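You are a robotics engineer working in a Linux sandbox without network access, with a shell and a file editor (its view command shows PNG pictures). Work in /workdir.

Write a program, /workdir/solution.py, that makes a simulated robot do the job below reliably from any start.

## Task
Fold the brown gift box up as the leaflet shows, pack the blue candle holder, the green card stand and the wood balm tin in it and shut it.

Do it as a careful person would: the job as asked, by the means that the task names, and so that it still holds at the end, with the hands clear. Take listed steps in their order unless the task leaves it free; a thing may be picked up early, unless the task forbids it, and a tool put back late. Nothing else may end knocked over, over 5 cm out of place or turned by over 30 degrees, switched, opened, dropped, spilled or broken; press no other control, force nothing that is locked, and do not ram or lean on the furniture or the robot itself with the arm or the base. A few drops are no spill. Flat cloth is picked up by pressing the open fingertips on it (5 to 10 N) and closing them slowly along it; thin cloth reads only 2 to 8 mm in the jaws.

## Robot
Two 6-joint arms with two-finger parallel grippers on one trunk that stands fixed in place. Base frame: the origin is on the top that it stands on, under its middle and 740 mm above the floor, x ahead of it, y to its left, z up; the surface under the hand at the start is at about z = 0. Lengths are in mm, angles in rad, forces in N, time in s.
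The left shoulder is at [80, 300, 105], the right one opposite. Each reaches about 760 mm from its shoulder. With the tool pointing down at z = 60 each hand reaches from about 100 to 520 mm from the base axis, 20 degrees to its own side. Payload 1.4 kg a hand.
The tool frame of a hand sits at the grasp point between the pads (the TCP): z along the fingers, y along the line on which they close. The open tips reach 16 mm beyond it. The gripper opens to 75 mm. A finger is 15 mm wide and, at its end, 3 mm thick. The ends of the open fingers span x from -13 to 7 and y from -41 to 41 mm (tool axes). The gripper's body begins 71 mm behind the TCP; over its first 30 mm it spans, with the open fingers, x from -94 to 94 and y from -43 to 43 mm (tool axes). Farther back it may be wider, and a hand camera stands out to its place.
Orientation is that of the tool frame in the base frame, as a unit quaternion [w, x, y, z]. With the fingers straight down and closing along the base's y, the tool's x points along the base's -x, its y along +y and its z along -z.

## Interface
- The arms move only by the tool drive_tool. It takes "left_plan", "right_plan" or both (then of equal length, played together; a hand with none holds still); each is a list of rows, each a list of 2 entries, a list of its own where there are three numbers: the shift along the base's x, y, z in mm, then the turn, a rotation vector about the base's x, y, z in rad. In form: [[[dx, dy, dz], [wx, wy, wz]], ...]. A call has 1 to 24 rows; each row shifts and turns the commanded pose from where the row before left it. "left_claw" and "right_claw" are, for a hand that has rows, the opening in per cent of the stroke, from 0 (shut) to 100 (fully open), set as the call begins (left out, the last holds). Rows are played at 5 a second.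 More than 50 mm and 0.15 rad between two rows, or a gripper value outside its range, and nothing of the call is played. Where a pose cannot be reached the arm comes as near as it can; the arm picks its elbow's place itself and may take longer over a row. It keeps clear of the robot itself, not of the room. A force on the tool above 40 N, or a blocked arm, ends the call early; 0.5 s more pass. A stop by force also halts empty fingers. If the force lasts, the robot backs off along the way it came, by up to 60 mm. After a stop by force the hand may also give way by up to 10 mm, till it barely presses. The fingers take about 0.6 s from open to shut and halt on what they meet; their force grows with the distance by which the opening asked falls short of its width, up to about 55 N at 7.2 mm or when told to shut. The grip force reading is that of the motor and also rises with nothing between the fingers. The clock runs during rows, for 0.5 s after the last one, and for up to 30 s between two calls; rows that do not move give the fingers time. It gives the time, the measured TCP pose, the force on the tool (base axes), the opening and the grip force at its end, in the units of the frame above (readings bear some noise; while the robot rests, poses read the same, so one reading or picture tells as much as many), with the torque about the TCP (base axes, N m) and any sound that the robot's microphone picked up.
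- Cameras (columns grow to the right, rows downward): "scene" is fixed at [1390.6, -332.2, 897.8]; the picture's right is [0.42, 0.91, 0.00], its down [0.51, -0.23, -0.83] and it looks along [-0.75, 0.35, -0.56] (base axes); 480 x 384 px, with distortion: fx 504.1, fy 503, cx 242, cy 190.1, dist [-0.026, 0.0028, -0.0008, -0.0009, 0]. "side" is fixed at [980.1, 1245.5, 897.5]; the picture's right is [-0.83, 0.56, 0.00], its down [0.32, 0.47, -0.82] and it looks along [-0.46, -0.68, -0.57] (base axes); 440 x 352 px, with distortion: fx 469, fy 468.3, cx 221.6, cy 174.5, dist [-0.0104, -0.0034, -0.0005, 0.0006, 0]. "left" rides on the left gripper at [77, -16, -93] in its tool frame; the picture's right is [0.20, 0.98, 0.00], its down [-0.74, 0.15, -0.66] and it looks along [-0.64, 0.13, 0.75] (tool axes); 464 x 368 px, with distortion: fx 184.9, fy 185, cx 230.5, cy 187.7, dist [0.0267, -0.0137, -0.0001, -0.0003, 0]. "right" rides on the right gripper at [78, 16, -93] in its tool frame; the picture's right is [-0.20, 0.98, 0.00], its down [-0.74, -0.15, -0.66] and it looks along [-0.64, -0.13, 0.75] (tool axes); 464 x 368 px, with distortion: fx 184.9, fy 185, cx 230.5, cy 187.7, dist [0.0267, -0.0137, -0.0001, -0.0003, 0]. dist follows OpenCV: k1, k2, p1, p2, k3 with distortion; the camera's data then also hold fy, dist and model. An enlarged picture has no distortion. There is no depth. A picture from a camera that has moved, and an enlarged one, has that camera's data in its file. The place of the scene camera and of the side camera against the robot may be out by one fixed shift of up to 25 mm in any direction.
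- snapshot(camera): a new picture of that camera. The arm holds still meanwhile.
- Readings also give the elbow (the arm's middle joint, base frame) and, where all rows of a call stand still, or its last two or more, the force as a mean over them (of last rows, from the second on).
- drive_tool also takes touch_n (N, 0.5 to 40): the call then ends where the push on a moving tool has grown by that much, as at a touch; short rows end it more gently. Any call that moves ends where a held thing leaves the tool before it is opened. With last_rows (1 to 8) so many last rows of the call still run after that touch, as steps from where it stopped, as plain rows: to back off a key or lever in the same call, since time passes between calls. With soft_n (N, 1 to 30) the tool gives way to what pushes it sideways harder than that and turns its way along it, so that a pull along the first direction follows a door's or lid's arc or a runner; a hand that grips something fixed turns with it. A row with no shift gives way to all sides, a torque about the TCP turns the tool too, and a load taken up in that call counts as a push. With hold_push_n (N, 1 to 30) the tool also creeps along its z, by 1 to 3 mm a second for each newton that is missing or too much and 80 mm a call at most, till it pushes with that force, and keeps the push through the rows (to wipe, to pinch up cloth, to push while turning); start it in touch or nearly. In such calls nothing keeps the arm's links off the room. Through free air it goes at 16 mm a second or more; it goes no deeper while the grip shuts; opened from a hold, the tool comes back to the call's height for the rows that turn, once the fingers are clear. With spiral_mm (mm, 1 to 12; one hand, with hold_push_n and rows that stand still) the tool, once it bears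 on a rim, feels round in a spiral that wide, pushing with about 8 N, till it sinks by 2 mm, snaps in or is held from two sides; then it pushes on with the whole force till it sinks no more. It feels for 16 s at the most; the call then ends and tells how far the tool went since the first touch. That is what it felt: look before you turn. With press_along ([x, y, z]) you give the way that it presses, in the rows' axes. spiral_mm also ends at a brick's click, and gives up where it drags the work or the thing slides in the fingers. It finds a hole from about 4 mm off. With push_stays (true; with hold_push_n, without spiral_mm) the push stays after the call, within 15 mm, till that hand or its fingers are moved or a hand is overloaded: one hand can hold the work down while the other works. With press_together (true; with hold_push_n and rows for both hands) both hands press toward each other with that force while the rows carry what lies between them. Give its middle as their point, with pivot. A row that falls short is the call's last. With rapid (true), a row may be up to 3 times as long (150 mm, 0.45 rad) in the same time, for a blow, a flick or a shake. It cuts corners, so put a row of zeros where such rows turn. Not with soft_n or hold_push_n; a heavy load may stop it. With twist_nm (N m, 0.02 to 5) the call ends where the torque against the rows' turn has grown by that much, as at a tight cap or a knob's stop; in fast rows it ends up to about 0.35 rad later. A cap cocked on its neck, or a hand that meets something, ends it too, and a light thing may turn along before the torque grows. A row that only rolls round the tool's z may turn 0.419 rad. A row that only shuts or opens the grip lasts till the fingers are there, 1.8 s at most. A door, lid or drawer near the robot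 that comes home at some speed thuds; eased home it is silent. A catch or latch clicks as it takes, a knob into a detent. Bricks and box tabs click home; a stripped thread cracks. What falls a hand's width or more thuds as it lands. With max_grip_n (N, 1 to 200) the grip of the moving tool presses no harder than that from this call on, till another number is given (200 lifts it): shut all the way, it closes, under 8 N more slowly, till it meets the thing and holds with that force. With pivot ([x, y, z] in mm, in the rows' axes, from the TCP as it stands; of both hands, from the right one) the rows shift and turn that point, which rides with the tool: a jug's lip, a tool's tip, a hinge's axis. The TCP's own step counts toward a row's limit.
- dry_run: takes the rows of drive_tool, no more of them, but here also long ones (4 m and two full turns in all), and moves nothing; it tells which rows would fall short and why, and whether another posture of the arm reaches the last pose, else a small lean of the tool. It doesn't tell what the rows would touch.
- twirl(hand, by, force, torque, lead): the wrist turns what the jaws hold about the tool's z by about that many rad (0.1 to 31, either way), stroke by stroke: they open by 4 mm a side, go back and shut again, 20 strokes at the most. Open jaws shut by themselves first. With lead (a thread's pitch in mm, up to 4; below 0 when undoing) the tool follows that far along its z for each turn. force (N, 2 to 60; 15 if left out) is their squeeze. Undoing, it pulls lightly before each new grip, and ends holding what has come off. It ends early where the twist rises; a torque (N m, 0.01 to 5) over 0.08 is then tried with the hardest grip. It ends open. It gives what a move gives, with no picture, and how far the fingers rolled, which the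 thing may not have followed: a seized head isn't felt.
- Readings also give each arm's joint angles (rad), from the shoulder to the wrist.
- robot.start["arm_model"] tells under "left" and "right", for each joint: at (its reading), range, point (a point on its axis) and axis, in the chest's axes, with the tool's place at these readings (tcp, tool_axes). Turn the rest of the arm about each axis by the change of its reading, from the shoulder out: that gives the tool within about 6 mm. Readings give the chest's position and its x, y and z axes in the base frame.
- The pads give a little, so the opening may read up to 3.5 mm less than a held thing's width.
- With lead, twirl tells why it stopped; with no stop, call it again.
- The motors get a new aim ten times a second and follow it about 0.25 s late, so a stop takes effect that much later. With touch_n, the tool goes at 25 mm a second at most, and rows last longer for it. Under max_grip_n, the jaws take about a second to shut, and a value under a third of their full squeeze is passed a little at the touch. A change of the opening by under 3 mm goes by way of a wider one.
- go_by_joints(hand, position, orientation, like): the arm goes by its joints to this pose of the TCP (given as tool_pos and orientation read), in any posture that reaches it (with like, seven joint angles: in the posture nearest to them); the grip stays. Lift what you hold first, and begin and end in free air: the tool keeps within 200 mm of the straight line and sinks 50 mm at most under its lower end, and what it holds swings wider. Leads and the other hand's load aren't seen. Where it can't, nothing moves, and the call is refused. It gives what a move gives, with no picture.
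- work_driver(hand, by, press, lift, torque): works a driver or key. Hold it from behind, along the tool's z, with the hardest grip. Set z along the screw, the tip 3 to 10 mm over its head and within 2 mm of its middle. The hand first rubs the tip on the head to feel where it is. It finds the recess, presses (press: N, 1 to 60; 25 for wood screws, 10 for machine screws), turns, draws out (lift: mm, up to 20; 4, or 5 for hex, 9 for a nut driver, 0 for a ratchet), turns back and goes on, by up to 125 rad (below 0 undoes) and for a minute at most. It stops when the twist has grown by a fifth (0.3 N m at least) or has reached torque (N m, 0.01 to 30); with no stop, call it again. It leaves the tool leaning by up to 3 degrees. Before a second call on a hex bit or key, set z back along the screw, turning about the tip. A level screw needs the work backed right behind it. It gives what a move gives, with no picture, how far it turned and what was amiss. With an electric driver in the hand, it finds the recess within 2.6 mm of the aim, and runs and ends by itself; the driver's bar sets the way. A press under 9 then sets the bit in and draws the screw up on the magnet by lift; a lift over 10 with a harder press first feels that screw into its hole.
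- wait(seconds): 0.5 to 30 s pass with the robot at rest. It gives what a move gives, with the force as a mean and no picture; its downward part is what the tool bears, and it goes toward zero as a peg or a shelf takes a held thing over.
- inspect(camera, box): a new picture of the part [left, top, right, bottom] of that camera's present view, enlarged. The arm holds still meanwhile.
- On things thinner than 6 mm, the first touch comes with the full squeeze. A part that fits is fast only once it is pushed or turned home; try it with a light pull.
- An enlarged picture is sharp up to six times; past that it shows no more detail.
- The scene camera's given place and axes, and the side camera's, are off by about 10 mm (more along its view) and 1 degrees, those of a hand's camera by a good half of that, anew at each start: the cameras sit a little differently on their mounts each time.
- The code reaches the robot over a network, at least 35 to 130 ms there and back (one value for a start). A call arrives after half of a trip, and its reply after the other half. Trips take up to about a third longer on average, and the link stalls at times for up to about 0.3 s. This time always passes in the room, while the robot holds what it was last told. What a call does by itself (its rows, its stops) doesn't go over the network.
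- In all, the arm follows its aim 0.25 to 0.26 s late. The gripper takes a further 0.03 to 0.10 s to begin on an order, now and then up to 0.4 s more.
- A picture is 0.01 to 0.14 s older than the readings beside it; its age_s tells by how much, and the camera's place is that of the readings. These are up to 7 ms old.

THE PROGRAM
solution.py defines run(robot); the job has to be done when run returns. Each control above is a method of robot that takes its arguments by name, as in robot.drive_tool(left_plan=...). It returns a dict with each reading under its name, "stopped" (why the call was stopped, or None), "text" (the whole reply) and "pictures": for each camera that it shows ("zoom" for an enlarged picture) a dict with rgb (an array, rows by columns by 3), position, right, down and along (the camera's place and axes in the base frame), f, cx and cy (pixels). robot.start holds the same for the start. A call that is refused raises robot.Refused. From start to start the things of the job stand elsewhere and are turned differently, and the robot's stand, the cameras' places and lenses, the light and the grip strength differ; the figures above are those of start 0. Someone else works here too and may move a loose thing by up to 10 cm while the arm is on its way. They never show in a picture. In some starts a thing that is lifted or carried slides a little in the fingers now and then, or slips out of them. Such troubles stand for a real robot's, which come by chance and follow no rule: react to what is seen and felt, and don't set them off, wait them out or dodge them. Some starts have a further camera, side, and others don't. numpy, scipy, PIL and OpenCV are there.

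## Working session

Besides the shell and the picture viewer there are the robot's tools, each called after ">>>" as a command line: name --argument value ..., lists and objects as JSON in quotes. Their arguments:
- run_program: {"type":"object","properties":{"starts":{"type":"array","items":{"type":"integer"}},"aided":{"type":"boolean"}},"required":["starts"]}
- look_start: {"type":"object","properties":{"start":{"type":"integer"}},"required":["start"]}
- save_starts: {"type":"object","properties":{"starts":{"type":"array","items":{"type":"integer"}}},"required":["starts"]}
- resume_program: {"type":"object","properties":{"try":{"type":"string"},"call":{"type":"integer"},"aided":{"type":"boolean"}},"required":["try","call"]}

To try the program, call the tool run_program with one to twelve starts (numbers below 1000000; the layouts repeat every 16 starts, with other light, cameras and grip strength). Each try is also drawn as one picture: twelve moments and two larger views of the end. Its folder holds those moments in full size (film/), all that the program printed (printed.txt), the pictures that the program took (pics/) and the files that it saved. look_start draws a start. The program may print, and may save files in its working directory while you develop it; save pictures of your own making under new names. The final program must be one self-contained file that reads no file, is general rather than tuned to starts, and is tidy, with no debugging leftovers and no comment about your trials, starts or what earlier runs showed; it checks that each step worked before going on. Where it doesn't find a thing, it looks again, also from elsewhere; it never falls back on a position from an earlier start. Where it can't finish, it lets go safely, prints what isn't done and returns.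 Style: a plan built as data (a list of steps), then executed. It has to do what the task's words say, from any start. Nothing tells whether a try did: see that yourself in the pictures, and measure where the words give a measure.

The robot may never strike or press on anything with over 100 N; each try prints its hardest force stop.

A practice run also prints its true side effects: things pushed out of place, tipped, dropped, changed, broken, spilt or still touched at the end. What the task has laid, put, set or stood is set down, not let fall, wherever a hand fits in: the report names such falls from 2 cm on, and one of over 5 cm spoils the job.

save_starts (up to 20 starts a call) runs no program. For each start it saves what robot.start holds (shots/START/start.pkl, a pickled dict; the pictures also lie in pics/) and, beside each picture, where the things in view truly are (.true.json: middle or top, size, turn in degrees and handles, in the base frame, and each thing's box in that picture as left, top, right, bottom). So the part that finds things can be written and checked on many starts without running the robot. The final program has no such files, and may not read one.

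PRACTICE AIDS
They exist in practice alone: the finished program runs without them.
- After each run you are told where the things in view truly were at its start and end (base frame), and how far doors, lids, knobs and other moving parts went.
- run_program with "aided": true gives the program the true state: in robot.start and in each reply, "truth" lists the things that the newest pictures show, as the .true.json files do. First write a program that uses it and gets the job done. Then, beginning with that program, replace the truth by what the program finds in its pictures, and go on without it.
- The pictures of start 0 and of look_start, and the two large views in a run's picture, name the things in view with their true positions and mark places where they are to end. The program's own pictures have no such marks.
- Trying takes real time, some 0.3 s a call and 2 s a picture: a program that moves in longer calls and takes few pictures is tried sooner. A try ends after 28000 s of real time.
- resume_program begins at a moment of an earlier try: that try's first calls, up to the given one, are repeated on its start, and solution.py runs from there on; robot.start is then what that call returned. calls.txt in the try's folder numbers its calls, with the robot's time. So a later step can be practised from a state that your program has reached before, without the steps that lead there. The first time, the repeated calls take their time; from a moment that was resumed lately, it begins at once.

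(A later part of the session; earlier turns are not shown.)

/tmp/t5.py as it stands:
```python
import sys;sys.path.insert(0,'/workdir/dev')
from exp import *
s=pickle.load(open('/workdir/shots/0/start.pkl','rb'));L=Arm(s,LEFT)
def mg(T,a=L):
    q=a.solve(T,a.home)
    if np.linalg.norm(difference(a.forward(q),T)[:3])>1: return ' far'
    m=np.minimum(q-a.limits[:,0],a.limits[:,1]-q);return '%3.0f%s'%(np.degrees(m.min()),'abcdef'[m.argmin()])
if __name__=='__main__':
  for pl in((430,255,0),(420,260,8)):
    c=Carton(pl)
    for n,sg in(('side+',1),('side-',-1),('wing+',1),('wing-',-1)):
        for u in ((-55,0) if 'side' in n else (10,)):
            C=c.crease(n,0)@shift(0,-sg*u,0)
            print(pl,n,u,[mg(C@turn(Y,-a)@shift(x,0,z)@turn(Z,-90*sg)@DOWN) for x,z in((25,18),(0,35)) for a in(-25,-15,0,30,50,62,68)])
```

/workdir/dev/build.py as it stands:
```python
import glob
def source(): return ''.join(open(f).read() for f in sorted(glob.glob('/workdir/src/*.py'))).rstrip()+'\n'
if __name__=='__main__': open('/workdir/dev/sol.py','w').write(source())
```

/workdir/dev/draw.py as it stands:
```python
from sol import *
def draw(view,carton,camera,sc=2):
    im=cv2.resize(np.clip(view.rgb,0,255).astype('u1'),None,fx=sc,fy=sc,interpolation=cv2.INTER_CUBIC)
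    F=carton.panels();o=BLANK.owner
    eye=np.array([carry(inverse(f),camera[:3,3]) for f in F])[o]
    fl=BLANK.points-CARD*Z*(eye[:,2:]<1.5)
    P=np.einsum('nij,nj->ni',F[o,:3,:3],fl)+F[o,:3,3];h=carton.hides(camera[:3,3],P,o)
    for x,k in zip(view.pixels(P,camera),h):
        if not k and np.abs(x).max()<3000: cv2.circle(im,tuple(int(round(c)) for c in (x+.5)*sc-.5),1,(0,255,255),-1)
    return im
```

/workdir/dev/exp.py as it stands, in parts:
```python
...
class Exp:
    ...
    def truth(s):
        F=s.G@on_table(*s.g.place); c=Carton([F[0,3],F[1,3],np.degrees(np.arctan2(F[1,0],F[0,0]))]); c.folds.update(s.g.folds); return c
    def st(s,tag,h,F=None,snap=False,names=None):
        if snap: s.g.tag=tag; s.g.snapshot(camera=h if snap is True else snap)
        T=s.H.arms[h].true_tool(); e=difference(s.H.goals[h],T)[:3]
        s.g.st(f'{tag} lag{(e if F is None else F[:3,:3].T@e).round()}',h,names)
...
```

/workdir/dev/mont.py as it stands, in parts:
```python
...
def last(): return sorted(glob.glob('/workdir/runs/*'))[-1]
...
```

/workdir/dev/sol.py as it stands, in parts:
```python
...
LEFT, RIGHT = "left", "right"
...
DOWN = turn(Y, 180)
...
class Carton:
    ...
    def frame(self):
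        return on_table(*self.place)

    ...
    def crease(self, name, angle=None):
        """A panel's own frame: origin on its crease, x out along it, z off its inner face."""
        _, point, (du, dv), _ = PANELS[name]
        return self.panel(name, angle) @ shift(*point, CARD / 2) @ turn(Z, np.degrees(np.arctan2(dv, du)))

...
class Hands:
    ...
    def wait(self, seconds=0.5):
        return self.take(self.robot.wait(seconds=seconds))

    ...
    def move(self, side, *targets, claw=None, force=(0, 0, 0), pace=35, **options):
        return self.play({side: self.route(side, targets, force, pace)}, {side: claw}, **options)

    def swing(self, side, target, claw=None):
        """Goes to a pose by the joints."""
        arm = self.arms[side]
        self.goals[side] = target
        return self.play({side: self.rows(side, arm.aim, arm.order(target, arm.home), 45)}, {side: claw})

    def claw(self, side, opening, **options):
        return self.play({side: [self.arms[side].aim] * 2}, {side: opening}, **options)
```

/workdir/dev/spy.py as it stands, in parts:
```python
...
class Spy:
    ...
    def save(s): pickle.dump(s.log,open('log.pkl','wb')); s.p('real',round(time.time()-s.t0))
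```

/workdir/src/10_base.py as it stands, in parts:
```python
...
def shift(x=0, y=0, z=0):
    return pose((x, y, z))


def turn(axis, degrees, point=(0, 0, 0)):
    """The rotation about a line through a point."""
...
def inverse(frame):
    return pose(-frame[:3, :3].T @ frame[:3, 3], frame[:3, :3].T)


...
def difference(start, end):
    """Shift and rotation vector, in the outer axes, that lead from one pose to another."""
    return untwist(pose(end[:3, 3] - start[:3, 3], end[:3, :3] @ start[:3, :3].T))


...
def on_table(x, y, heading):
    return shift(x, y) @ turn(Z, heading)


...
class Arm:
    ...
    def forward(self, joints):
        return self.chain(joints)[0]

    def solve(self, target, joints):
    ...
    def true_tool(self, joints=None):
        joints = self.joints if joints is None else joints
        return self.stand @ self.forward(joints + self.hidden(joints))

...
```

View /workdir/start0/pics/000_scene.png

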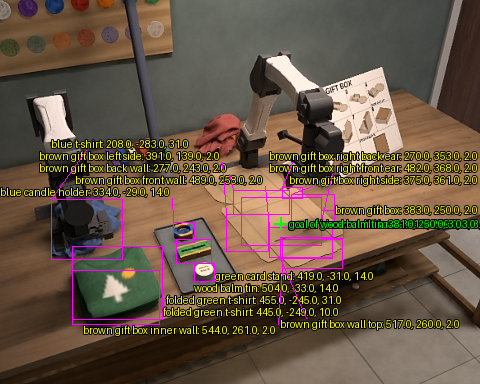

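```bash
cd /workdir && ls pics | head -80; cat runs/018_start8/out.txt; cat shots/8/pics/*scene*.true.json | head -150
```

```text
m0.png
m1.png
[-0.3  0.6  1.5  1.1  1.5  0.1] [24.   0.  16.1]
above lag[2. 1. 1.] t=3.7 L F 1 0 0 o58.8 | [462. 274.  21.] 0 
press lag[ 2.  0. -2.] t=5.5 L F -0 -0 22 o58.8 | [462. 274.  21.] 0 
grip lag[ 3.  0. -3.] t=7.2 L F -1 3 22 o50.5 | [461. 276.  21.] 0 
a8 lag[ 2.  1. -2.] t=8.9 L F 2 3 24 o48.7 | [461. 276.  21.] 0 side+=8
a20 lag[ 1. -0. -2.] t=9.9 L F 0 3 23 o48.3 | [461. 276.  21.] 0 side+=21
a35 lag[ 2.  0. -2.] t=11.8 L F 0 1 22 o45.2 | [461. 276.  21.] 0 side+=36
  !! 13.2 ['stopped in row 3 (left hand): the force on the tool passed its limit at 40 N (the readings are from after the stop); the commanded pose is now the mea']
a50 lag[0. 0. 0.] t=13.2 L F 5 -1 3 o36.3 | [462. 277.  21.] 0 side+=17
  !! 14.7 ['left hand out of reach, approached as far as the arm can: row 3 (row 3: joint 4 at its end (1 is at the shoulder); short by 3.0 mm and 0.052 rad)', 'stopped in row 3 (left hand): the force on the tool passed its limit at 40 N (the readings are from after the stop); the commanded pose is now the mea']
a60 lag[0. 0. 0.] t=14.7 L F 6 -1 2 o10.9 | [472. 282.  20.] 0 side+=17
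  !! 15.5 ['left hand out of reach, approached as far as the arm can: row 1 (row 1: joint 4 at its end (1 is at the shoulder); short by 18.0 mm and 0.0 rad)']
off lag[0. 0. 0.] t=15.5 L F -14 3 18 o73.2 | [473. 281.  20.] 0 side+=17
[0.2 1.1 0.6 1.5 1.6 0.6] [17.7  0.  15.2]
above lag[ 13. -13.  -5.] t=21.0 L F 2 -0 26 o70.8 | [468. 276.  20.] 0 side+=17?
  !! 22.9 ['stopped in row 7 (left hand): the force on the tool passed its limit at 46 N (the readings are from after the stop); the commanded pose is now the mea']
press lag[0. 0. 0.] t=22.9 L F -2 1 13 o70.9 | [467. 276.  20.] 0 side+=17?
  !! 24.6 ['stopped in row 5 (left hand): the force on the tool passed its limit at 40 N (the readings are from after the stop); the commanded pose is now the mea']
grip lag[0. 0. 0.] t=24.6 L F 5 -2 12 o54.8 | [466. 275.  20.] 0 side+=17?
a8 lag[  6. -16.  -4.] t=25.8 L F 0 -5 31 o55.9 | [467. 275.  20.] 0 side+=17?
a20 lag[  4. -18.  -3.] t=26.8 L F -1 -4 30 o55.6 | [467. 275.  20.] 0 side+=17?
a35 lag[  3. -18.  -1.] t=28.1 L F -2 -1 30 o55.0 | [467. 275.  20.] 0 side+=17
a50 lag[  3. -16.   4.] t=29.5 L F -4 2 28 o54.8 | [467. 275.  20.] 0 side+=17
a60 lag[  2. -16.   6.] t=30.7 L F -4 3 28 o54.7 | [467. 275.  20.] 0 side+=17
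off lag[ 3. -0. -1.] t=31.9 L F -0 -1 1 o74.3 | [465. 302.  24.] 0 side+=17
  !! 34.2 ['left hand out of reach, approached as far as the arm can: row 8 (row 8: joint 4 at its end (1 is at the shoulder); short by 4.0 mm and 0.035 rad)']
real 34
{"time_s": 0.0, "things": [{"name": "brown gift box", "centre": [462.0, 274.0, 2.0], "size": [173.0, 163.0, 3.0], "yaw": 111.0, "tilt": 0, "foot_top_z": [0.0, 3.0], "box": [224, 215, 315, 281]}, {"name": "blue candle holder", "centre": [200.0, 2.0, 14.0], "size": [62.0, 54.0, 20.0], "yaw": 77.0, "tilt": 0, "foot_top_z": [4.0, 24.0], "box": [73, 250, 103, 278]}, {"name": "brown gift box inside", "top": [461.0, 273.0, 3.0], "size": [146.0, 126.0], "yaw": 111.0}, {"name": "green card stand", "centre": [283.0, -18.0, 14.0], "size": [85.0, 42.0, 19.0], "yaw": 77.0, "tilt": 0, "foot_top_z": [4.0, 23.0], "box": [84, 267, 136, 308]}, {"name": "wood balm tin", "centre": [366.0, -38.0, 14.0], "size": [49.0, 49.0, 19.0], "yaw": 77.0, "tilt": 0, "foot_top_z": [4.0, 23.0], "box": [119, 300, 148, 327]}, {"name": "folded green t-shirt", "centre": [455.0, -245.0, 31.0], "size": [189.0, 229.0, 21.0], "yaw": 91.0, "tilt": 0, "foot_top_z": [21.0, 42.0], "box": [49, 353, 130, 387]}, {"name": "folded green t-shirt", "centre": [445.0, -249.0, 10.0], "size": [189.0, 229.0, 21.0], "yaw": 89.0, "tilt": 0, "foot_top_z": [-2.0, 22.0]}, {"name": "brown gift box back wall", "centre": [363.0, 236.0, 2.0], "moves": "turns", "axis": [-0.36, 0.93, 0.0], "pivot": [386.0, 245.0, 2.0], "now": -0.0, "shut_open": [90.0, 0.0], "box": [201, 212, 244, 266]}, {"name": "brown gift box right side", "centre": [422.0, 378.0, 2.0], "moves": "turns", "axis": [0.93, 0.36, 0.0], "pivot": [431.0, 355.0, 2.0], "now": 0.0, "shut_open": [90.0, 0.0], "box": [244, 202, 316, 226]}, {"name":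 "brown gift box right back ear", "centre": [324.0, 340.0, 2.0], "handles": [[305.0, 328.0, 2.0]], "moves": "turns", "axis": [-0.36, 0.93, 0.0], "pivot": [349.0, 350.0, 2.0], "now": 0.0, "shut_open": [90.0, 0.0], "box": [221, 201, 249, 215]}, {"name": "brown gift box front wall", "centre": [561.0, 312.0, 2.0], "moves": "turns", "axis": [0.36, -0.93, 0.0], "pivot": [538.0, 303.0, 2.0], "now": -0.0, "shut_open": [90.0, 0.0], "box": [304, 225, 337, 285]}, {"name": "brown gift box lid", "centre": [269.0, 199.0, 2.0], "moves": "turns", "axis": [-0.36, 0.93, 0.0], "pivot": [340.0, 227.0, 2.0], "now": 0.0, "shut_open": [90.0, 0.0], "box": [131, 202, 222, 261]}, {"name": "brown gift box left side", "centre": [502.0, 170.0, 2.0], "moves": "turns", "axis": [-0.93, -0.36, 0.0], "pivot": [493.0, 193.0, 2.0], "now": 0.0, "shut_open": [90.0, 0.0], "box": [219, 266, 303, 299]}, {"name": "brown gift box left back ear", "centre": [403.0, 132.0, 2.0], "handles": [[380.0, 134.0, 2.0]], "moves": "turns", "axis": [-0.36, 0.93, 0.0], "pivot": [429.0, 142.0, 2.0], "now": 0.0, "shut_open": [90.0, 0.0], "box": [193, 262, 225, 283]}, {"name": "brown gift box right lid wing", "centre": [229.0, 292.0, 2.0], "handles": [[214.0, 302.0, 2.0]], "moves": "turns", "axis": [0.93, 0.36, 0.0], "pivot": [239.0, 276.0, 2.0], "now": 0.0, "shut_open": [90.0, 0.0], "box": [164, 194, 220, 212]}, {"name": "brown gift box right front ear", "centre": [522.0, 416.0, 2.0], "handles": [[545.0, 421.0, 2.0]], "moves": "turns", "axis": [0.36, -0.93, 0.0], "pivot": [495.0, 406.0, 2.0], "now": -0.0, "shut_open": [90.0, 0.0], "box": [313, 213, 341, 230]}]}
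```

```bash
cd /workdir
cp /tmp/t5.py dev/t5.py
cat > dev/fold.py <<'E'
from exp import *
def pinch_pose(C,d,a,w,roll):
    return C@shift(-d-3,0,1.5)@turn(Y,-a)@shift(3+w/2,0,16)@turn(Z,roll)@DOWN
S=lambda a:np.sin(np.radians(a));K=lambda a:np.cos(np.radians(a))
def width(L,d,a,t):
    return d*K(a)+L*K(t-a)+1.5 if t-a<90 else (d*S(t)+2)/S(t-a)
def fold_pass(E,name,along,L,roll,amax=48,goal=156,press=14,v=1):
    g,H=E.g,E.H; c=E.truth(); t0=max(c.folds[name],0); C=c.crease(name,0)@shift(0,along,0)
    d=min(75-L*K(t0)-7,0.65*L); a0=-2.5 if t0<8 else 0
    F=(0,0,-press); P=lambda a,w:pinch_pose(C,d,a,w,roll)
    H.swing(LEFT,shift(z=62)@P(a0,75),claw=75);H.move(LEFT,shift(z=4)@P(a0,75),pace=20)
    H.move(LEFT,P(a0,75),force=F,pace=4)
    T=P(a0,width(L,d,0,t0)-1.5);H.move(LEFT,T,T,T,T,force=F,claw=0,max_grip_n=10);E.st(f'grip d{d:.0f} w{width(L,d,0,t0):.0f}',LEFT,C)
    th=lambda a:a+np.degrees(np.arcsin(min(1,S(t0)+d*S(a)/L)))
    a=0
    while a<amax and th(a)-a<66: a+=1
    for b in np.linspace(0,a,4)[1:]:
        H.move(LEFT,*[P(e,width(L,d,e,th(e))-1.5) for e in(b-a/6,b)],force=F,pace=10)
        if v: E.st(f'a{b:.0f} t{th(b):.0f} w{width(L,d,b,th(b)):.0f}',LEFT,C,True)
    if th(a)-a>58:
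        w0=H.arms[LEFT].opening;w1=width(L,d,a,goal)
        for w in np.linspace(w0,w1,5)[1:]:
            H.move(LEFT,P(a,w),P(a,w),force=F,claw=w-3,max_grip_n=30)
            if v: E.st(f'w{w:.0f}',LEFT,C,True)
    w0=H.arms[LEFT].opening
    H.move(LEFT,shift(z=4)@P(a,w0));H.move(LEFT,shift(z=8)@P(a,75),claw=75,max_grip_n=200)
    H.move(LEFT,H.goals[LEFT]@shift(z=-55));H.swing(LEFT,shift(z=70)@P(0,75));E.st('off',LEFT,C,True)
E
cat > solution.py <<'E'
import sys; sys.path.insert(0,'/workdir/dev')
from fold import *
def run(robot):
    E=Exp(robot);g,H=E.g,E.H
    for name,sg in (('side+',1),('side-',-1)):
        u=np.clip(380-E.truth().crease(name,0)[0,3],-45,45)
        for k in range(2): fold_pass(E,name,-sg*u,49.3,-90*sg)
    g.save()
E
python3 dev/build.py
```

```text
(no output)
```

>>> run_program --starts '[5]' --aided true

```text
start 5: the program ran to its end; ended at 65 s after 62 calls; force stops 0; side effects: none; picture: runs/019_start5/film.png
truly, at the start (base frame, mm): brown gift box middle [338.0, 247.0, 2.0], turned 113.0 degrees; blue candle holder middle [324.0, -17.0, 14.0], turned 84.0 degrees; brown gift box inside top [336.0, 246.0, 3.0], turned 113.0 degrees; green card stand middle [409.0, -26.0, 14.0], turned 84.0 degrees; wood balm tin middle [494.0, -34.0, 14.0], turned 84.0 degrees; folded green t-shirt middle [455.0, -245.0, 31.0], turned 91.0 degrees; brown gift box front wall middle [436.0, 288.0, 2.0], turned to -0.0 degrees (shut 90.0, open 0.0); folded green t-shirt middle [445.0, -249.0, 10.0], turned 89.0 degrees; brown gift box wall top middle [462.0, 299.0, 2.0], turned to -0.0 degrees (shut 90.0, open 0.0); brown gift box inner wall middle [487.0, 309.0, 2.0], turned to 0.0 degrees (shut 90.0, open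 0.0); brown gift box right front ear middle [394.0, 391.0, 2.0], turned to -0.0 degrees (shut 90.0, open 0.0); brown gift box right side middle [295.0, 349.0, 2.0], turned to 0.0 degrees (shut 90.0, open 0.0); brown gift box left front ear middle [480.0, 186.0, 2.0], turned to -0.0 degrees (shut 90.0, open 0.0); brown gift box left side middle [381.0, 144.0, 2.0], turned to 0.0 degrees (shut 90.0, open 0.0); blue t-shirt middle [208.0, -283.0, 31.0], its own corners (two of the hem, then the upper outer ends) [[285.0, -276.0, 1.0], [213.0, -286.0, 1.0], [157.0, -182.0, 1.0], [262.0, -358.0, 1.0]], the middle of its top edge [123.0, -259.0, 5.0], 20% lying open; brown gift box back wall middle [240.0, 205.0, 2.0], turned to -0.0 degrees (shut 90.0, open 0.0)
truly, at the end (base frame, mm): brown gift box middle [332.0, 258.0, 2.0], turned 113.0 degrees; blue candle holder middle [324.0, -17.0, 14.0], turned 84.0 degrees; brown gift box inside top [330.0, 258.0, 3.0], turned 113.0 degrees; green card stand middle [409.0, -26.0, 14.0], turned 84.0 degrees; wood balm tin middle [494.0, -34.0, 14.0], turned 84.0 degrees; brown gift box left side middle [374.0, 158.0, 11.0], turned to 23.7 degrees (shut 90.0, open 0.0); brown gift box left front ear middle [473.0, 200.0, 11.0], turned to 0.1 degrees (shut 90.0, open 0.0); folded green t-shirt middle [455.0, -245.0, 31.0], turned 91.0 degrees; folded green t-shirt middle [445.0, -249.0, 10.0], turned 89.0 degrees; brown gift box left back ear middle [276.0, 117.0, 12.0], turned to 0.3 degrees (shut 90.0, open 0.0); brown gift box front wall middle [430.0, 300.0, 2.0], turned to 0.2 degrees (shut 90.0, open 0.0); brown gift box back wall middle [234.0, 217.0, 2.0], turned to 0.0 degrees (shut 90.0, open 0.0); brown gift box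 wall top middle [455.0, 310.0, 2.0], turned to -0.0 degrees (shut 90.0, open 0.0); grey order tray middle [409.0, -26.0, 6.0], turned 84.0 degrees; brown gift box inner wall middle [481.0, 321.0, 2.0], turned to -0.0 degrees (shut 90.0, open 0.0); blue t-shirt middle [208.0, -283.0, 31.0], its own corners (two of the hem, then the upper outer ends) [[285.0, -276.0, 1.0], [213.0, -286.0, 1.0], [157.0, -182.0, 1.0], [262.0, -358.0, 1.0]], the middle of its top edge [123.0, -259.0, 5.0], 20% lying open
truly, parts that move: brown gift box front wall turns from 90 (shut) to 0 (open) degrees: -0 at the start, -0 to 0.3 on the way, 0.2 at the end; brown gift box wall top turns from 90 (shut) to 0 (open) degrees: -0 at the start, -0 to -0 on the way, -0 at the end; brown gift box inner wall turns from 90 (shut) to 0 (open) degrees: 0 at the start, 0 to 0 on the way, -0 at the end; brown gift box right front ear turns from 90 (shut) to 0 (open) degrees: -0 at the start, -0 to -0 on the way, -0 at the end; brown gift box right side turns from 90 (shut) to 0 (open) degrees: 0 at the start, 0 to 47.1 on the way, 19.3 at the end; brown gift box left front ear turns from 90 (shut) to 0 (open) degrees: -0 at the start, -0 to 0.1 on the way, 0.1 at the end; brown gift box left side turns from 90 (shut) to 0 (open) degrees: 0 at the start, 0 to 52.5 on the way, 23.7 at the end; brown gift box back wall turns from 90 (shut) to 0 (open) degrees: -0 at the start, -0 to 0.1 on the way, 0 at the end
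```

```bash
cd /workdir && ./o 0:12 4 0.7
```

```text
== runs/019_start5
grip d19 w70 lag[ 2. -1. -2.] t=6.7 L F 1 6 22 o64.4 | [337. 249.  23.] 0 
a16 t22 w69 lag[-7. -2. -7.] t=9.2 L F 4 0 10 o36.0 | [336. 251.  24.] 0 
a32 t44 w66 lag[-12.  -4. -15.] t=10.8 L F -4 1 1 o10.8 | [337. 253.  24.] 0 
a48 t64 w61 lag[-15.  -8. -23.] t=12.3 L F -3 3 3 o0.0 | [338. 250.  23.] 0 
  !! 15.1 ['left hand out of reach, approached as far as the arm can: row 1 (row 1: joint 4 at its end (1 is at the shoulder); short by 20.0 mm and 0.0 rad)']
off lag[ 1. -1.  0.] t=17.1 L F 1 0 0 o74.8 | [337. 248.  23.] 0 
grip d19 w70 lag[ 2.  0. -2.] t=22.1 L F 2 4 22 o66.4 | [336. 250.  23.] 0 
a16 t23 w68 lag[-1. -2. -4.] t=24.0 L F -2 3 14 o64.0 | [336. 250.  23.] 0 side+=26
a32 t45 w65 lag[-1. -1. -5.] t=25.5 L F -1 2 12 o58.6 | [336. 249.  23.] 0 side+=47
a48 t66 w61 lag[-11.  -3. -15.] t=27.5 L F -2 1 5 o24.0 | [338. 245.  22.] 0 side+=19
  !! 30.8 ['left hand out of reach, approached as far as the arm can: row 1 (row 1: joint 4 at its end (1 is at the shoulder); short by 19.0 mm and 0.0 rad)']
off lag[-2. -0. -0.] t=32.8 L F 2 -0 0 o74.8 | [339. 244.  22.] 0 side+=19
grip d19 w70 lag[ 1.  0. -4.] t=39.1 L F 2 -1 23 o65.3 | [339. 243.  22.] 0 side+=19
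a16 t22 w69 lag[-0. -1. -5.] t=41.0 L F 2 -1 24 o62.5 | [339. 243.  22.] 0 side+=19 side-=25
a32 t44 w66 lag[-2. -0. -8.] t=42.5 L F 2 -0 16 o48.2 | [340. 242.  22.] 0 side+=19 side-=7
a48 t64 w61 lag[ -8.   1. -19.] t=44.4 L F 3 0 5 o12.6 | [340. 242.  22.] 0 side+=19 side-=7
off lag[ 1.  1. -0.] t=49.3 L F -3 1 -1 o75.1 | [339. 243.  22.] 0 side+=19? side-=7
grip d19 w70 lag[ 3.  1. -3.] t=54.5 L F 1 -1 18 o68.1 | [340. 241.  22.] 0 side+=19 side-=7
a16 t29 w68 lag[-1.  1. -4.] t=56.4 L F 1 -1 23 o65.3 | [340. 241.  22.] 0 side+=19 side-=34
a32 t51 w64 lag[ 1.  1. -5.] t=57.9 L F 0 -0 20 o57.7 | [338. 245.  22.] 0 side+=19 side-=48
a48 t72 w59 lag[ 1.  3. -8.] t=59.4 L F 2 -6 11 o44.2 | [332. 256.  23.] 0 side+=19 side-=51
off lag[ 1. -1. -0.] t=65.1 L F -3 2 -1 o74.9 | [332. 258.  23.] 0 side+=19? side-=24
real 66
```

View /workdir/pics/m0.png

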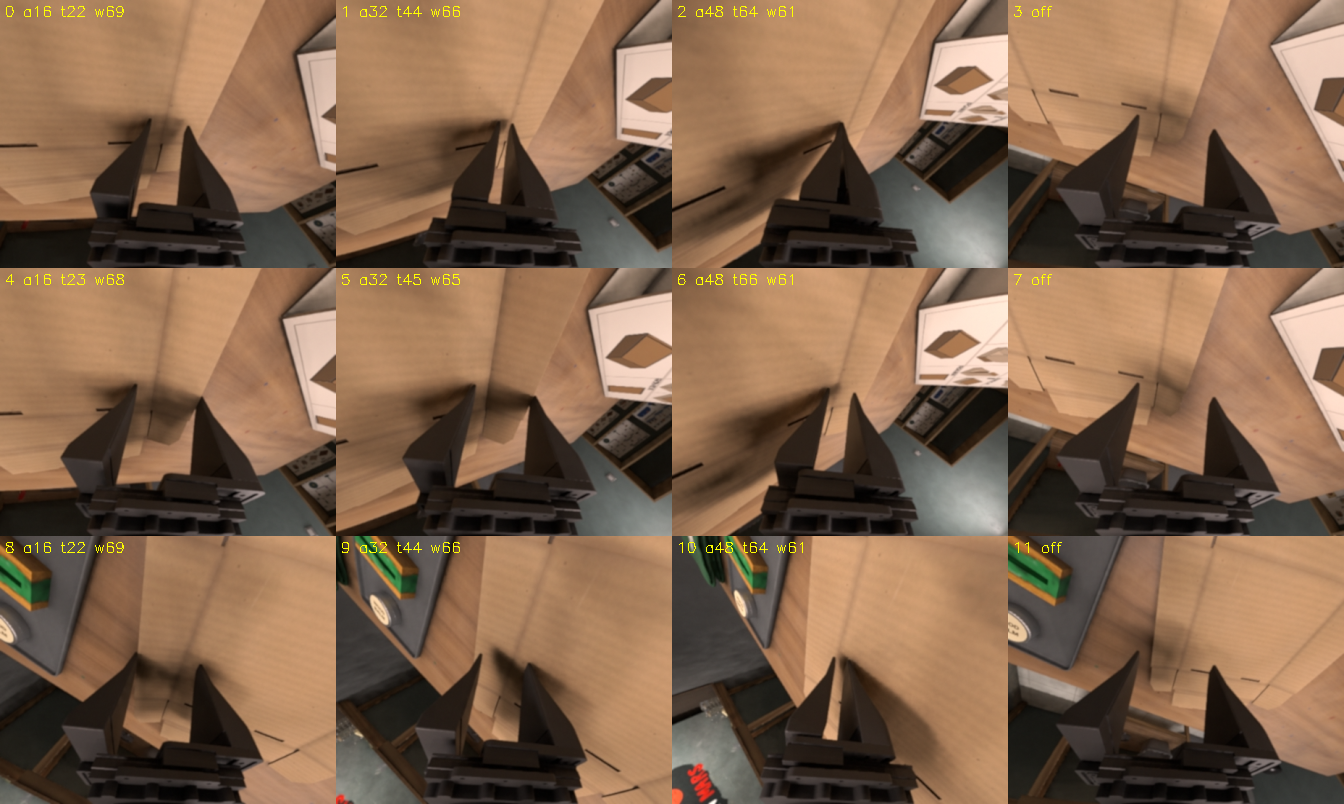

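```bash
cd /workdir && cat > solution.py <<'E'
import sys; sys.path.insert(0,'/workdir/dev')
from fold import *
def run(robot):
    E=Exp(robot);g,H=E.g,E.H;A=H.arms[LEFT]
    # press-drag test
    c=E.truth(); T=c.frame@shift(0,0,19)@DOWN
    H.swing(LEFT,shift(z=30)@T,claw=75);H.move(LEFT,shift(z=3)@T);H.move(LEFT,T,force=(0,0,-8))
    H.move(LEFT,on_table(380,270,8)@shift(0,0,19)@DOWN,force=(0,0,-8),pace=6);E.st('drag',LEFT,None,True)
    H.move(LEFT,shift(z=30)@H.goals[LEFT]);E.st('up',LEFT,None,True);g.p(E.truth().place)
    for d,grip,press,a0 in ((2,10,14,-3.5),(2,6,14,-3.5),(2,16,22,-3.5),(2,10,22,-3.5),(2,10,14,-6),(2,10,14,-1.5),(-20,10,14,-6),(19,10,22,-2.5),(2,25,24,-3.5)):
        c=E.truth();C=c.crease('side+',0)@shift(0,20,0);F=(0,0,-press);P=lambda a,w:pinch_pose(C,d,a,w,-90);w=49.3+d
        H.move(LEFT,shift(z=12)@P(a0,w+8),claw=w+8,max_grip_n=200);H.move(LEFT,P(a0,w+8),force=F,pace=5)
        T=P(a0,w);H.move(LEFT,T,T,T,force=F,claw=0,max_grip_n=grip);o=[A.opening-w]; t=inverse(C)@A.true_tool()
        H.move(LEFT,P(12,w),force=F);o.append(A.opening-w)
        for k in range(4):
            if o[-1]<-12: break
            H.wait(1);o.append(A.opening-w)
        g.snapshot(camera=LEFT);g.p(d,grip,press,a0,np.array(o),'fold',g.folds.get('side+'),'tilt %.1f z %.1f'%(np.degrees(t[0,2]),t[2,3]),A.force,g.place)
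        H.move(LEFT,shift(z=12)@P(0,w),claw=w+8,max_grip_n=200);g.snapshot(camera=LEFT)
    g.save()
E
```

```text
(no output)
```

>>> run_program --starts '[5]' --aided true

```text
start 5: the program ran to its end; ended at 98 s after 93 calls; force stops 0; side effects: none; picture: runs/020_start5/film.png
truly, at the start (base frame, mm): brown gift box middle [338.0, 247.0, 2.0], turned 113.0 degrees; blue candle holder middle [324.0, -17.0, 14.0], turned 84.0 degrees; brown gift box inside top [336.0, 246.0, 3.0], turned 113.0 degrees; green card stand middle [409.0, -26.0, 14.0], turned 84.0 degrees; wood balm tin middle [494.0, -34.0, 14.0], turned 84.0 degrees; folded green t-shirt middle [455.0, -245.0, 31.0], turned 91.0 degrees; brown gift box front wall middle [436.0, 288.0, 2.0], turned to -0.0 degrees (shut 90.0, open 0.0); folded green t-shirt middle [445.0, -249.0, 10.0], turned 89.0 degrees; brown gift box wall top middle [462.0, 299.0, 2.0], turned to -0.0 degrees (shut 90.0, open 0.0); brown gift box inner wall middle [487.0, 309.0, 2.0], turned to 0.0 degrees (shut 90.0, open 0.0); brown gift box right front ear middle [394.0, 391.0, 2.0], turned to -0.0 degrees (shut 90.0, open 0.0); brown gift box right side middle [295.0, 349.0, 2.0], turned to 0.0 degrees (shut 90.0, open 0.0); brown gift box left front ear middle [480.0, 186.0, 2.0], turned to -0.0 degrees (shut 90.0, open 0.0); brown gift box left side middle [381.0, 144.0, 2.0], turned to 0.0 degrees (shut 90.0, open 0.0); blue t-shirt middle [208.0, -283.0, 31.0], its own corners (two of the hem, then the upper outer ends) [[285.0, -276.0, 1.0], [213.0, -286.0, 1.0], [157.0, -182.0, 1.0], [262.0, -358.0, 1.0]], the middle of its top edge [123.0, -259.0, 5.0], 20% lying open; brown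 gift box back wall middle [240.0, 205.0, 2.0], turned to -0.0 degrees (shut 90.0, open 0.0)
truly, at the end (base frame, mm): brown gift box middle [343.0, 259.0, 2.0], turned 114.0 degrees; blue candle holder middle [324.0, -17.0, 14.0], turned 84.0 degrees; brown gift box inside top [342.0, 258.0, 3.0], turned 114.0 degrees; green card stand middle [409.0, -26.0, 14.0], turned 84.0 degrees; wood balm tin middle [494.0, -34.0, 14.0], turned 84.0 degrees; brown gift box right side middle [299.0, 360.0, 5.0], turned to 7.4 degrees (shut 90.0, open 0.0); brown gift box right back ear middle [202.0, 318.0, 5.0], turned to 0.3 degrees (shut 90.0, open 0.0); folded green t-shirt middle [455.0, -245.0, 31.0], turned 91.0 degrees; brown gift box right front ear middle [397.0, 403.0, 5.0], turned to 0.2 degrees (shut 90.0, open 0.0); folded green t-shirt middle [445.0, -249.0, 10.0], turned 89.0 degrees; brown gift box back wall middle [246.0, 216.0, 2.0], turned to 0.0 degrees (shut 90.0, open 0.0); brown gift box front wall middle [441.0, 301.0, 2.0], turned to 0.3 degrees (shut 90.0, open 0.0); brown gift box wall top middle [466.0, 313.0, 2.0], turned to -0.0 degrees (shut 90.0, open 0.0); brown gift box right lid wing middle [110.0, 266.0, 2.0], turned to 0.7 degrees (shut 90.0, open 0.0); brown gift box inner wall middle [491.0, 324.0, 2.0], turned to -0.0 degrees (shut 90.0, open 0.0); blue t-shirt middle [208.0, -283.0, 31.0], its own corners (two of the hem, then the upper outer ends) [[285.0, -276.0, 1.0], [213.0, -286.0, 1.0], [157.0, -182.0, 1.0], [262.0, -358.0, 1.0]], the middle of its top edge [123.0, -259.0, 5.0], 20% lying open
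truly, parts that move: brown gift box front wall turns from 90 (shut) to 0 (open) degrees: -0 at the start, -0 to 0.3 on the way, 0.3 at the end; brown gift box wall top turns from 90 (shut) to 0 (open) degrees: -0 at the start, -0 to -0 on the way, -0 at the end; brown gift box inner wall turns from 90 (shut) to 0 (open) degrees: 0 at the start, 0 to 0 on the way, -0 at the end; brown gift box right front ear turns from 90 (shut) to 0 (open) degrees: -0 at the start, -0 to 0.3 on the way, 0.2 at the end; brown gift box right side turns from 90 (shut) to 0 (open) degrees: 0 at the start, 0 to 21.9 on the way, 7.4 at the end; brown gift box left front ear turns from 90 (shut) to 0 (open) degrees: -0 at the start, -0 to -0 on the way, 0 at the end; brown gift box left side turns from 90 (shut) to 0 (open) degrees: 0 at the start, 0 to 0.1 on the way, 0.1 at the end; brown gift box back wall turns from 90 (shut) to 0 (open) degrees: -0 at the start, -0 to 0.7 on the way, 0 at the end
```

```bash
cd /workdir && ./o
```

```text
== runs/020_start5
drag lag[-15.  -2.  -1.] t=6.7 L F -5 -2 6 o74.9 | [354. 258.  21.] 0 
up lag[-2. -1. -2.] t=7.8 L F 1 -0 0 o75.0 | [354. 259.  21.] 0 
[351.2 258.1  20.6]
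2 10 14 -3.5 [-4.1 -4.5 -4.5 -5.  -5.  -5. ] fold 15.2 tilt -2.9 z 13.8 [-0.4  3.3 12.6] [353. 261.  21.]
2 6 14 -3.5 [  2.3 -12.  -38.6] fold 2.2 tilt -2.6 z 13.8 [-1.  -1.5  3.4] [350. 266.  21.]
2 16 22 -3.5 [-4.5 -5.1 -5.1 -5.1 -5.1 -5.3] fold 17.2 tilt -2.9 z 11.6 [ 1.1  3.8 24.2] [349. 266.  21.]
2 10 22 -3.5 [-2.4 -3.8 -3.8 -4.1 -4.1 -4.1] fold 18.9 tilt -2.8 z 12.8 [ 0.5  2.9 24.4] [347. 266.  21.]
2 10 14 -6 [ -4.9 -21.7] fold 3.5 tilt -3.1 z 12.6 [-1.5  3.2  5.6] [345. 270.  22.]
2 10 14 -1.5 [-3.3 -3.9 -3.9 -3.9 -3.9 -3.9] fold 18.5 tilt -1.5 z 14.6 [-1.3  3.  14.8] [347. 258.  22.]
-20 10 14 -6 [ -4.2 -29.2] fold 1.7 tilt -4.8 z 14.0 [3.  0.  7.7] [345. 268.  24.]
19 10 22 -2.5 [  0.2 -13.9] fold 6.7 tilt -1.9 z 12.2 [ 1.6  1.7 23.1] [346. 259.  24.]
2 25 24 -3.5 [-4.  -5.4 -5.4 -5.4 -5.4 -5.4] fold 21.9 tilt -2.5 z 11.8 [ 2.2  3.  25.4] [344. 260.  24.]
real 90
```

```bash
cd /workdir
cat > dev/fold.py <<'E'
from exp import *
S=lambda a:np.sin(np.radians(a));K=lambda a:np.cos(np.radians(a))
def pinch_pose(C,d,a,w,roll):
    return C@shift(-d,0,1.5)@turn(Y,-a)@shift(w/2,0,16)@turn(Z,roll)@DOWN
def room(a,T):
    q=a.solve(T,a.home)
    if np.linalg.norm(difference(a.forward(q),T)[:3])>1: return -99
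    return np.degrees(np.minimum(q-a.limits[:,0],a.limits[:,1]-q).min())
def lift(E,name,along,L,roll,amax=56,press=18,grip=18):
    g,H=E.g,E.H; C=E.truth().crease(name,0)@shift(0,along,0);w=L+2
    F=(0,0,-press); P=lambda a,w,d=2:pinch_pose(C,d,a,w,roll)
    H.swing(LEFT,shift(z=50)@P(-2.5,w+8),claw=w+8);H.move(LEFT,shift(z=4)@P(-2.5,w+8),pace=20)
    H.move(LEFT,P(-2.5,w+8),force=F,pace=4)
    T=P(-2.5,w);H.move(LEFT,T,T,T,force=F,claw=0,max_grip_n=grip);E.st('grip',LEFT,C)
    for a in (20,40,amax):
        H.move(LEFT,*[P(e,w-4,1) for e in(a-13,a-6,a)],force=F);E.st(f'a{a} m{room(H.arms[LEFT],H.goals[LEFT]):.0f}',LEFT,C,True)
    H.move(LEFT,P(amax,75,6)@shift(z=-8),claw=75,max_grip_n=200)
    H.move(LEFT,P(amax-20,75,10)@shift(z=-35),P(0,75,10)@shift(z=-45));E.st('off',LEFT,C,True)
def over(E,name,along,L,roll,goal=153,press=5,s=36):
    g,H=E.g,E.H; C=E.truth().crease(name,0)@shift(0,along,0);A=H.arms[LEFT]
    P=lambda t,p,s=s,off=0:C@turn(Y,90-t)@shift(off,0,s)@turn(Z,roll)@DOWN@turn(Y,p)
    t0=45
    p=max(range(-30,31,10),key=lambda p:min(12,*[room(A,P(t,p,k)) for t,k in((t0,s),(t0,s+30),(goal,s),(goal-30,s))])-abs(p)*.05)
    g.p('pitch',p,[round(room(A,P(t,p))) for t in(t0,90,goal)])
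    H.swing(LEFT,P(t0,p,L+24,7),claw=40);H.move(LEFT,P(t0,p,s+8,7),pace=10);E.st('in',LEFT,C,True)
    H.move(LEFT,P(t0,p,s+4),claw=14);H.move(LEFT,P(t0,p));H.claw(LEFT,0);E.st('grasp',LEFT,C,True)
    b=t0
    for t in(90,130,goal,95):
        H.move(LEFT,*[P(e,p) for e in np.linspace(b,t,int(abs(t-b)/7)+2)[1:]],force=(0,0,-press));b=t;E.st(f't{t}',LEFT,C,True)
    H.claw(LEFT,30);H.move(LEFT,P(95,p,80));E.st('off',LEFT,C,True)
E
cat > solution.py <<'E'
import sys; sys.path.insert(0,'/workdir/dev')
from fold import *
def run(robot):
    E=Exp(robot);g,H=E.g,E.H
    for name,sg in (('side-',-1),('side+',1)):
        u=np.clip(370-E.truth().crease(name,0)[0,3],-55,45)
        lift(E,name,-sg*u,49.3,-90*sg)
        if g.folds[name]>15: over(E,name,-sg*u,49.3,-90*sg)
    g.save()
E
```

```text
(no output)
```

>>> run_program --starts '[5]' --aided true

```text
start 5: the program ran to its end; ended at 62 s after 64 calls; force stops 0; side effects: none; picture: runs/021_start5/film.png
truly, at the start (base frame, mm): brown gift box middle [338.0, 247.0, 2.0], turned 113.0 degrees; blue candle holder middle [324.0, -17.0, 14.0], turned 84.0 degrees; brown gift box inside top [336.0, 246.0, 3.0], turned 113.0 degrees; green card stand middle [409.0, -26.0, 14.0], turned 84.0 degrees; wood balm tin middle [494.0, -34.0, 14.0], turned 84.0 degrees; folded green t-shirt middle [455.0, -245.0, 31.0], turned 91.0 degrees; brown gift box front wall middle [436.0, 288.0, 2.0], turned to -0.0 degrees (shut 90.0, open 0.0); folded green t-shirt middle [445.0, -249.0, 10.0], turned 89.0 degrees; brown gift box wall top middle [462.0, 299.0, 2.0], turned to -0.0 degrees (shut 90.0, open 0.0); brown gift box inner wall middle [487.0, 309.0, 2.0], turned to 0.0 degrees (shut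 90.0, open 0.0); brown gift box right front ear middle [394.0, 391.0, 2.0], turned to -0.0 degrees (shut 90.0, open 0.0); brown gift box right side middle [295.0, 349.0, 2.0], turned to 0.0 degrees (shut 90.0, open 0.0); brown gift box left front ear middle [480.0, 186.0, 2.0], turned to -0.0 degrees (shut 90.0, open 0.0); brown gift box left side middle [381.0, 144.0, 2.0], turned to 0.0 degrees (shut 90.0, open 0.0); blue t-shirt middle [208.0, -283.0, 31.0], its own corners (two of the hem, then the upper outer ends) [[285.0, -276.0, 1.0], [213.0, -286.0, 1.0], [157.0, -182.0, 1.0], [262.0, -358.0, 1.0]], the middle of its top edge [123.0, -259.0, 5.0], 20% lying open; brown gift box back wall middle [240.0, 205.0, 2.0], turned to -0.0 degrees (shut 90.0, open 0.0)
truly, at the end (base frame, mm): brown gift box middle [347.0, 254.0, 2.0], turned 110.0 degrees; blue candle holder middle [324.0, -17.0, 14.0], turned 84.0 degrees; brown gift box inside top [346.0, 253.0, 3.0], turned 110.0 degrees; green card stand middle [409.0, -26.0, 14.0], turned 84.0 degrees; wood balm tin middle [494.0, -34.0, 14.0], turned 84.0 degrees; brown gift box right side middle [315.0, 341.0, 25.0], turned to 74.7 degrees (shut 90.0, open 0.0); brown gift box right front ear middle [415.0, 380.0, 25.0], turned to -3.4 degrees (shut 90.0, open 0.0); folded green t-shirt middle [455.0, -245.0, 31.0], turned 91.0 degrees; brown gift box front wall middle [447.0, 291.0, 2.0], turned to 0.2 degrees (shut 90.0, open 0.0); folded green t-shirt middle [445.0, -249.0, 10.0], turned 89.0 degrees; brown gift box wall top middle [473.0, 301.0, 2.0], turned to 0.0 degrees (shut 90.0, open 0.0); brown gift box right back ear middle [215.0, 306.0, 25.0], turned to -3.4 degrees (shut 90.0, open 0.0);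 brown gift box inner wall middle [499.0, 310.0, 2.0], turned to -0.0 degrees (shut 90.0, open 0.0); brown gift box back wall middle [248.0, 217.0, 2.0], turned to -0.0 degrees (shut 90.0, open 0.0); brown gift box left side middle [380.0, 167.0, 25.0], turned to 74.2 degrees (shut 90.0, open 0.0); brown gift box left front ear middle [481.0, 203.0, 25.0], turned to -3.0 degrees (shut 90.0, open 0.0)
truly, parts that move: brown gift box front wall turns from 90 (shut) to 0 (open) degrees: -0 at the start, -0 to 0.6 on the way, 0.2 at the end; brown gift box wall top turns from 90 (shut) to 0 (open) degrees: -0 at the start, -0 to -0 on the way, 0 at the end; brown gift box inner wall turns from 90 (shut) to 0 (open) degrees: 0 at the start, 0 to 0 on the way, -0 at the end; brown gift box right front ear turns from 90 (shut) to 0 (open) degrees: -0 at the start, -10.6 to 0.6 on the way, -3.4 at the end; brown gift box right side turns from 90 (shut) to 0 (open) degrees: 0 at the start, 0 to 143.9 on the way, 74.7 at the end; brown gift box left front ear turns from 90 (shut) to 0 (open) degrees: -0 at the start, -10.4 to -0 on the way, -3 at the end; brown gift box left side turns from 90 (shut) to 0 (open) degrees: 0 at the start, 0 to 143.7 on the way, 74.2 at the end; brown gift box back wall turns from 90 (shut) to 0 (open) degrees: -0 at the start, -0.7 to 0.2 on the way, -0 at the end
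```

```bash
cd /workdir && ./o
```

```text
== runs/021_start5
grip lag[-0.  2. -5.] t=6.7 L F 4 -3 27 o53.8 | [339. 245.  23.] 0 
a20 m48 lag[-0. -0. -5.] t=8.8 L F 1 -1 26 o49.2 | [339. 245.  23.] 0 side-=25
a40 m50 lag[ 1. -0. -4.] t=10.2 L F 0 -0 22 o45.8 | [339. 245.  23.] 0 side-=44
a56 m37 lag[ 1.  2. -3.] t=11.9 L F 2 -3 18 o44.5 | [339. 245.  23.] 0 side-=60
off lag[-1. -1.  0.] t=15.2 L F -4 2 0 o74.6 | [333. 251.  23.] 0 side-=27
pitch -30 [0, 54, 6]
  !! 17.0 ['left hand out of reach, approached as far as the arm can: row 5 (row 5: joint 4 at its end (1 is at the shoulder); short by 3.0 mm and 0.07 rad)']
  !! 18.0 ['left hand out of reach, approached as far as the arm can: row 2 (row 2: joint 4 at its end (1 is at the shoulder); short by 2.0 mm and 0.07 rad)']
in lag[0. 0. 0.] t=18.0 L F -1 2 0 o39.7 | [333. 251.  23.] 0 side-=27
grasp lag[-7. -1.  4.] t=21.0 L F 1 -1 2 o2.2 | [329. 266.  22.] 0 side-=42
t90 lag[-12.  -2.   3.] t=23.3 L F -4 -1 25 o2.3 | [330. 268.  21.] 0 side-=86
t130 lag[-1.  6.  4.] t=25.2 L F 2 0 8 o2.3 | [344. 252.  22.] 0 side-=130
t153 lag[0. 7. 6.] t=26.7 L F 1 1 12 o5.0 | [345. 252.  22.] 0 be-=-10 fe-=-10 side-=144
t95 lag[7. 7. 5.] t=29.1 L F -2 1 12 o2.2 | [349. 250.  21.] 0 be-=-3 fe-=-3 side-=96
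off lag[-1. -2. -1.] t=31.4 L F 1 1 -2 o30.2 | [341. 259.  22.] 0 be-=-3 fe-=-3 side-=75
grip lag[ 1. -2. -3.] t=37.2 L F -1 3 21 o47.6 | [341. 260.  22.] 0 be-=-3? fe-=-3 side-=75
a20 m28 lag[-0. -3. -4.] t=38.6 L F 1 2 24 o46.4 | [341. 260.  22.] 0 be-=-3? fe-=-3 side+=23 side-=75
a40 m16 lag[ 1. -3. -4.] t=39.8 L F 3 -1 26 o45.9 | [341. 260.  22.] 0 be-=-3? fe-=-3 side+=43 side-=75
a56 m1 lag[ 0. -2. -4.] t=41.6 L F 4 -2 24 o45.4 | [341. 260.  22.] 0 be-=-3? fe-=-3 side+=60 side-=75
  !! 42.7 ['left hand out of reach, approached as far as the arm can: row 2 (row 2: joint 4 at its end (1 is at the shoulder); short by 7.0 mm and 0.017 rad)']
off lag[-3.  1. -3.] t=44.9 L F 2 2 -0 o74.9 | [341. 255.  21.] 0 be-=-3? fe-=-3? side+=27 side-=74
pitch -20 [40, 50, 12]
in lag[-2.  0. -0.] t=48.6 L F -8 11 16 o39.8 | [341. 255.  21.] 0 be-=-3? fe-=-3? side+=27 side-=74
grasp lag[-9.  0.  0.] t=51.5 L F -1 1 3 o2.3 | [343. 241.  19.] 0 be-=-3? fe-=-3? side+=40 side-=74
t90 lag[-15.  -1.   0.] t=53.7 L F -6 -2 20 o2.3 | [347. 237.  19.] 0 be-=-3? fe-=-3 side+=83 side-=74
t130 lag[-2. -6.  1.] t=55.7 L F -1 -4 15 o2.0 | [346. 259.  20.] 0 be-=-3? fe-=-3 side+=130 side-=74
t153 lag[-2. -4.  4.] t=57.1 L F 1 4 14 o4.6 | [346. 259.  21.] 0 be+=-11 be-=-3? fe+=-11 fe-=-3 side+=144 side-=74
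t95 lag[ 3. -4.  1.] t=59.6 L F -4 -2 22 o2.2 | [345. 261.  22.] 0 be+=-3 be-=-3? fe+=-3 fe-=-3 side+=96 side-=74
off lag[-2. -1. -6.] t=61.9 L F -0 1 -3 o30.0 | [347. 254.  20.] 0 be+=-3 be-=-3? fe+=-3 fe-=-3 side+=75 side-=74
real 73
```

```bash
cd /workdir && tail -3 runs/021_start5/calls.txt | cut -c1-150; cat >> dev/fold.py <<'E'
def regrasp(E,name,along,roll,s=30):
    g,H=E.g,E.H;c=E.truth(); C=c.crease(name,0)@shift(0,along,0);A=H.arms[LEFT];t0=c.folds[name]
    P=lambda t,s=s:C@turn(Y,90-t)@shift(0,0,s)@turn(Z,roll)@DOWN
    H.swing(LEFT,P(t0,80),claw=25);H.move(LEFT,P(t0),pace=15);H.claw(LEFT,0,max_grip_n=200)
    return P,C,t0
E
cat > solution.py <<'E'
import sys; sys.path.insert(0,'/workdir/dev')
from fold import *
def run(robot):
    E=Exp(robot);g,H=E.g,E.H;g.snapshot(camera=LEFT)
    for name,sg,tests in (('side+',1,((135,25,1),(153,0,1),(153,25,1))),('side-',-1,((135,0,3),(153,0,3),(158,3,1)))):
      for goal,hold,n in tests:
        P,C,b=regrasp(E,name,-sg*30,-90*sg,36)
        for t in [goal,80]*n:
            H.move(LEFT,*[P(e) for e in np.linspace(b,t,int(abs(t-b)/7)+2)[1:]],force=(0,0,-5));b=t
            if t==goal:
                if hold: H.wait(hold)
                E.st(f'{goal} {hold}',LEFT,C,True,[name,'front ear'+name[-1]]);g.p(g.last['left_wrist_torque'],g.last['left_gripper_force'])
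        H.claw(LEFT,30);H.move(LEFT,P(80,80));E.st('off',LEFT,C,True,[name,'front ear'+name[-1]])
    g.save()
E
```

```text
62 60.9 s drive_tool
63 61.9 s drive_tool
64 61.9 s snapshot
```

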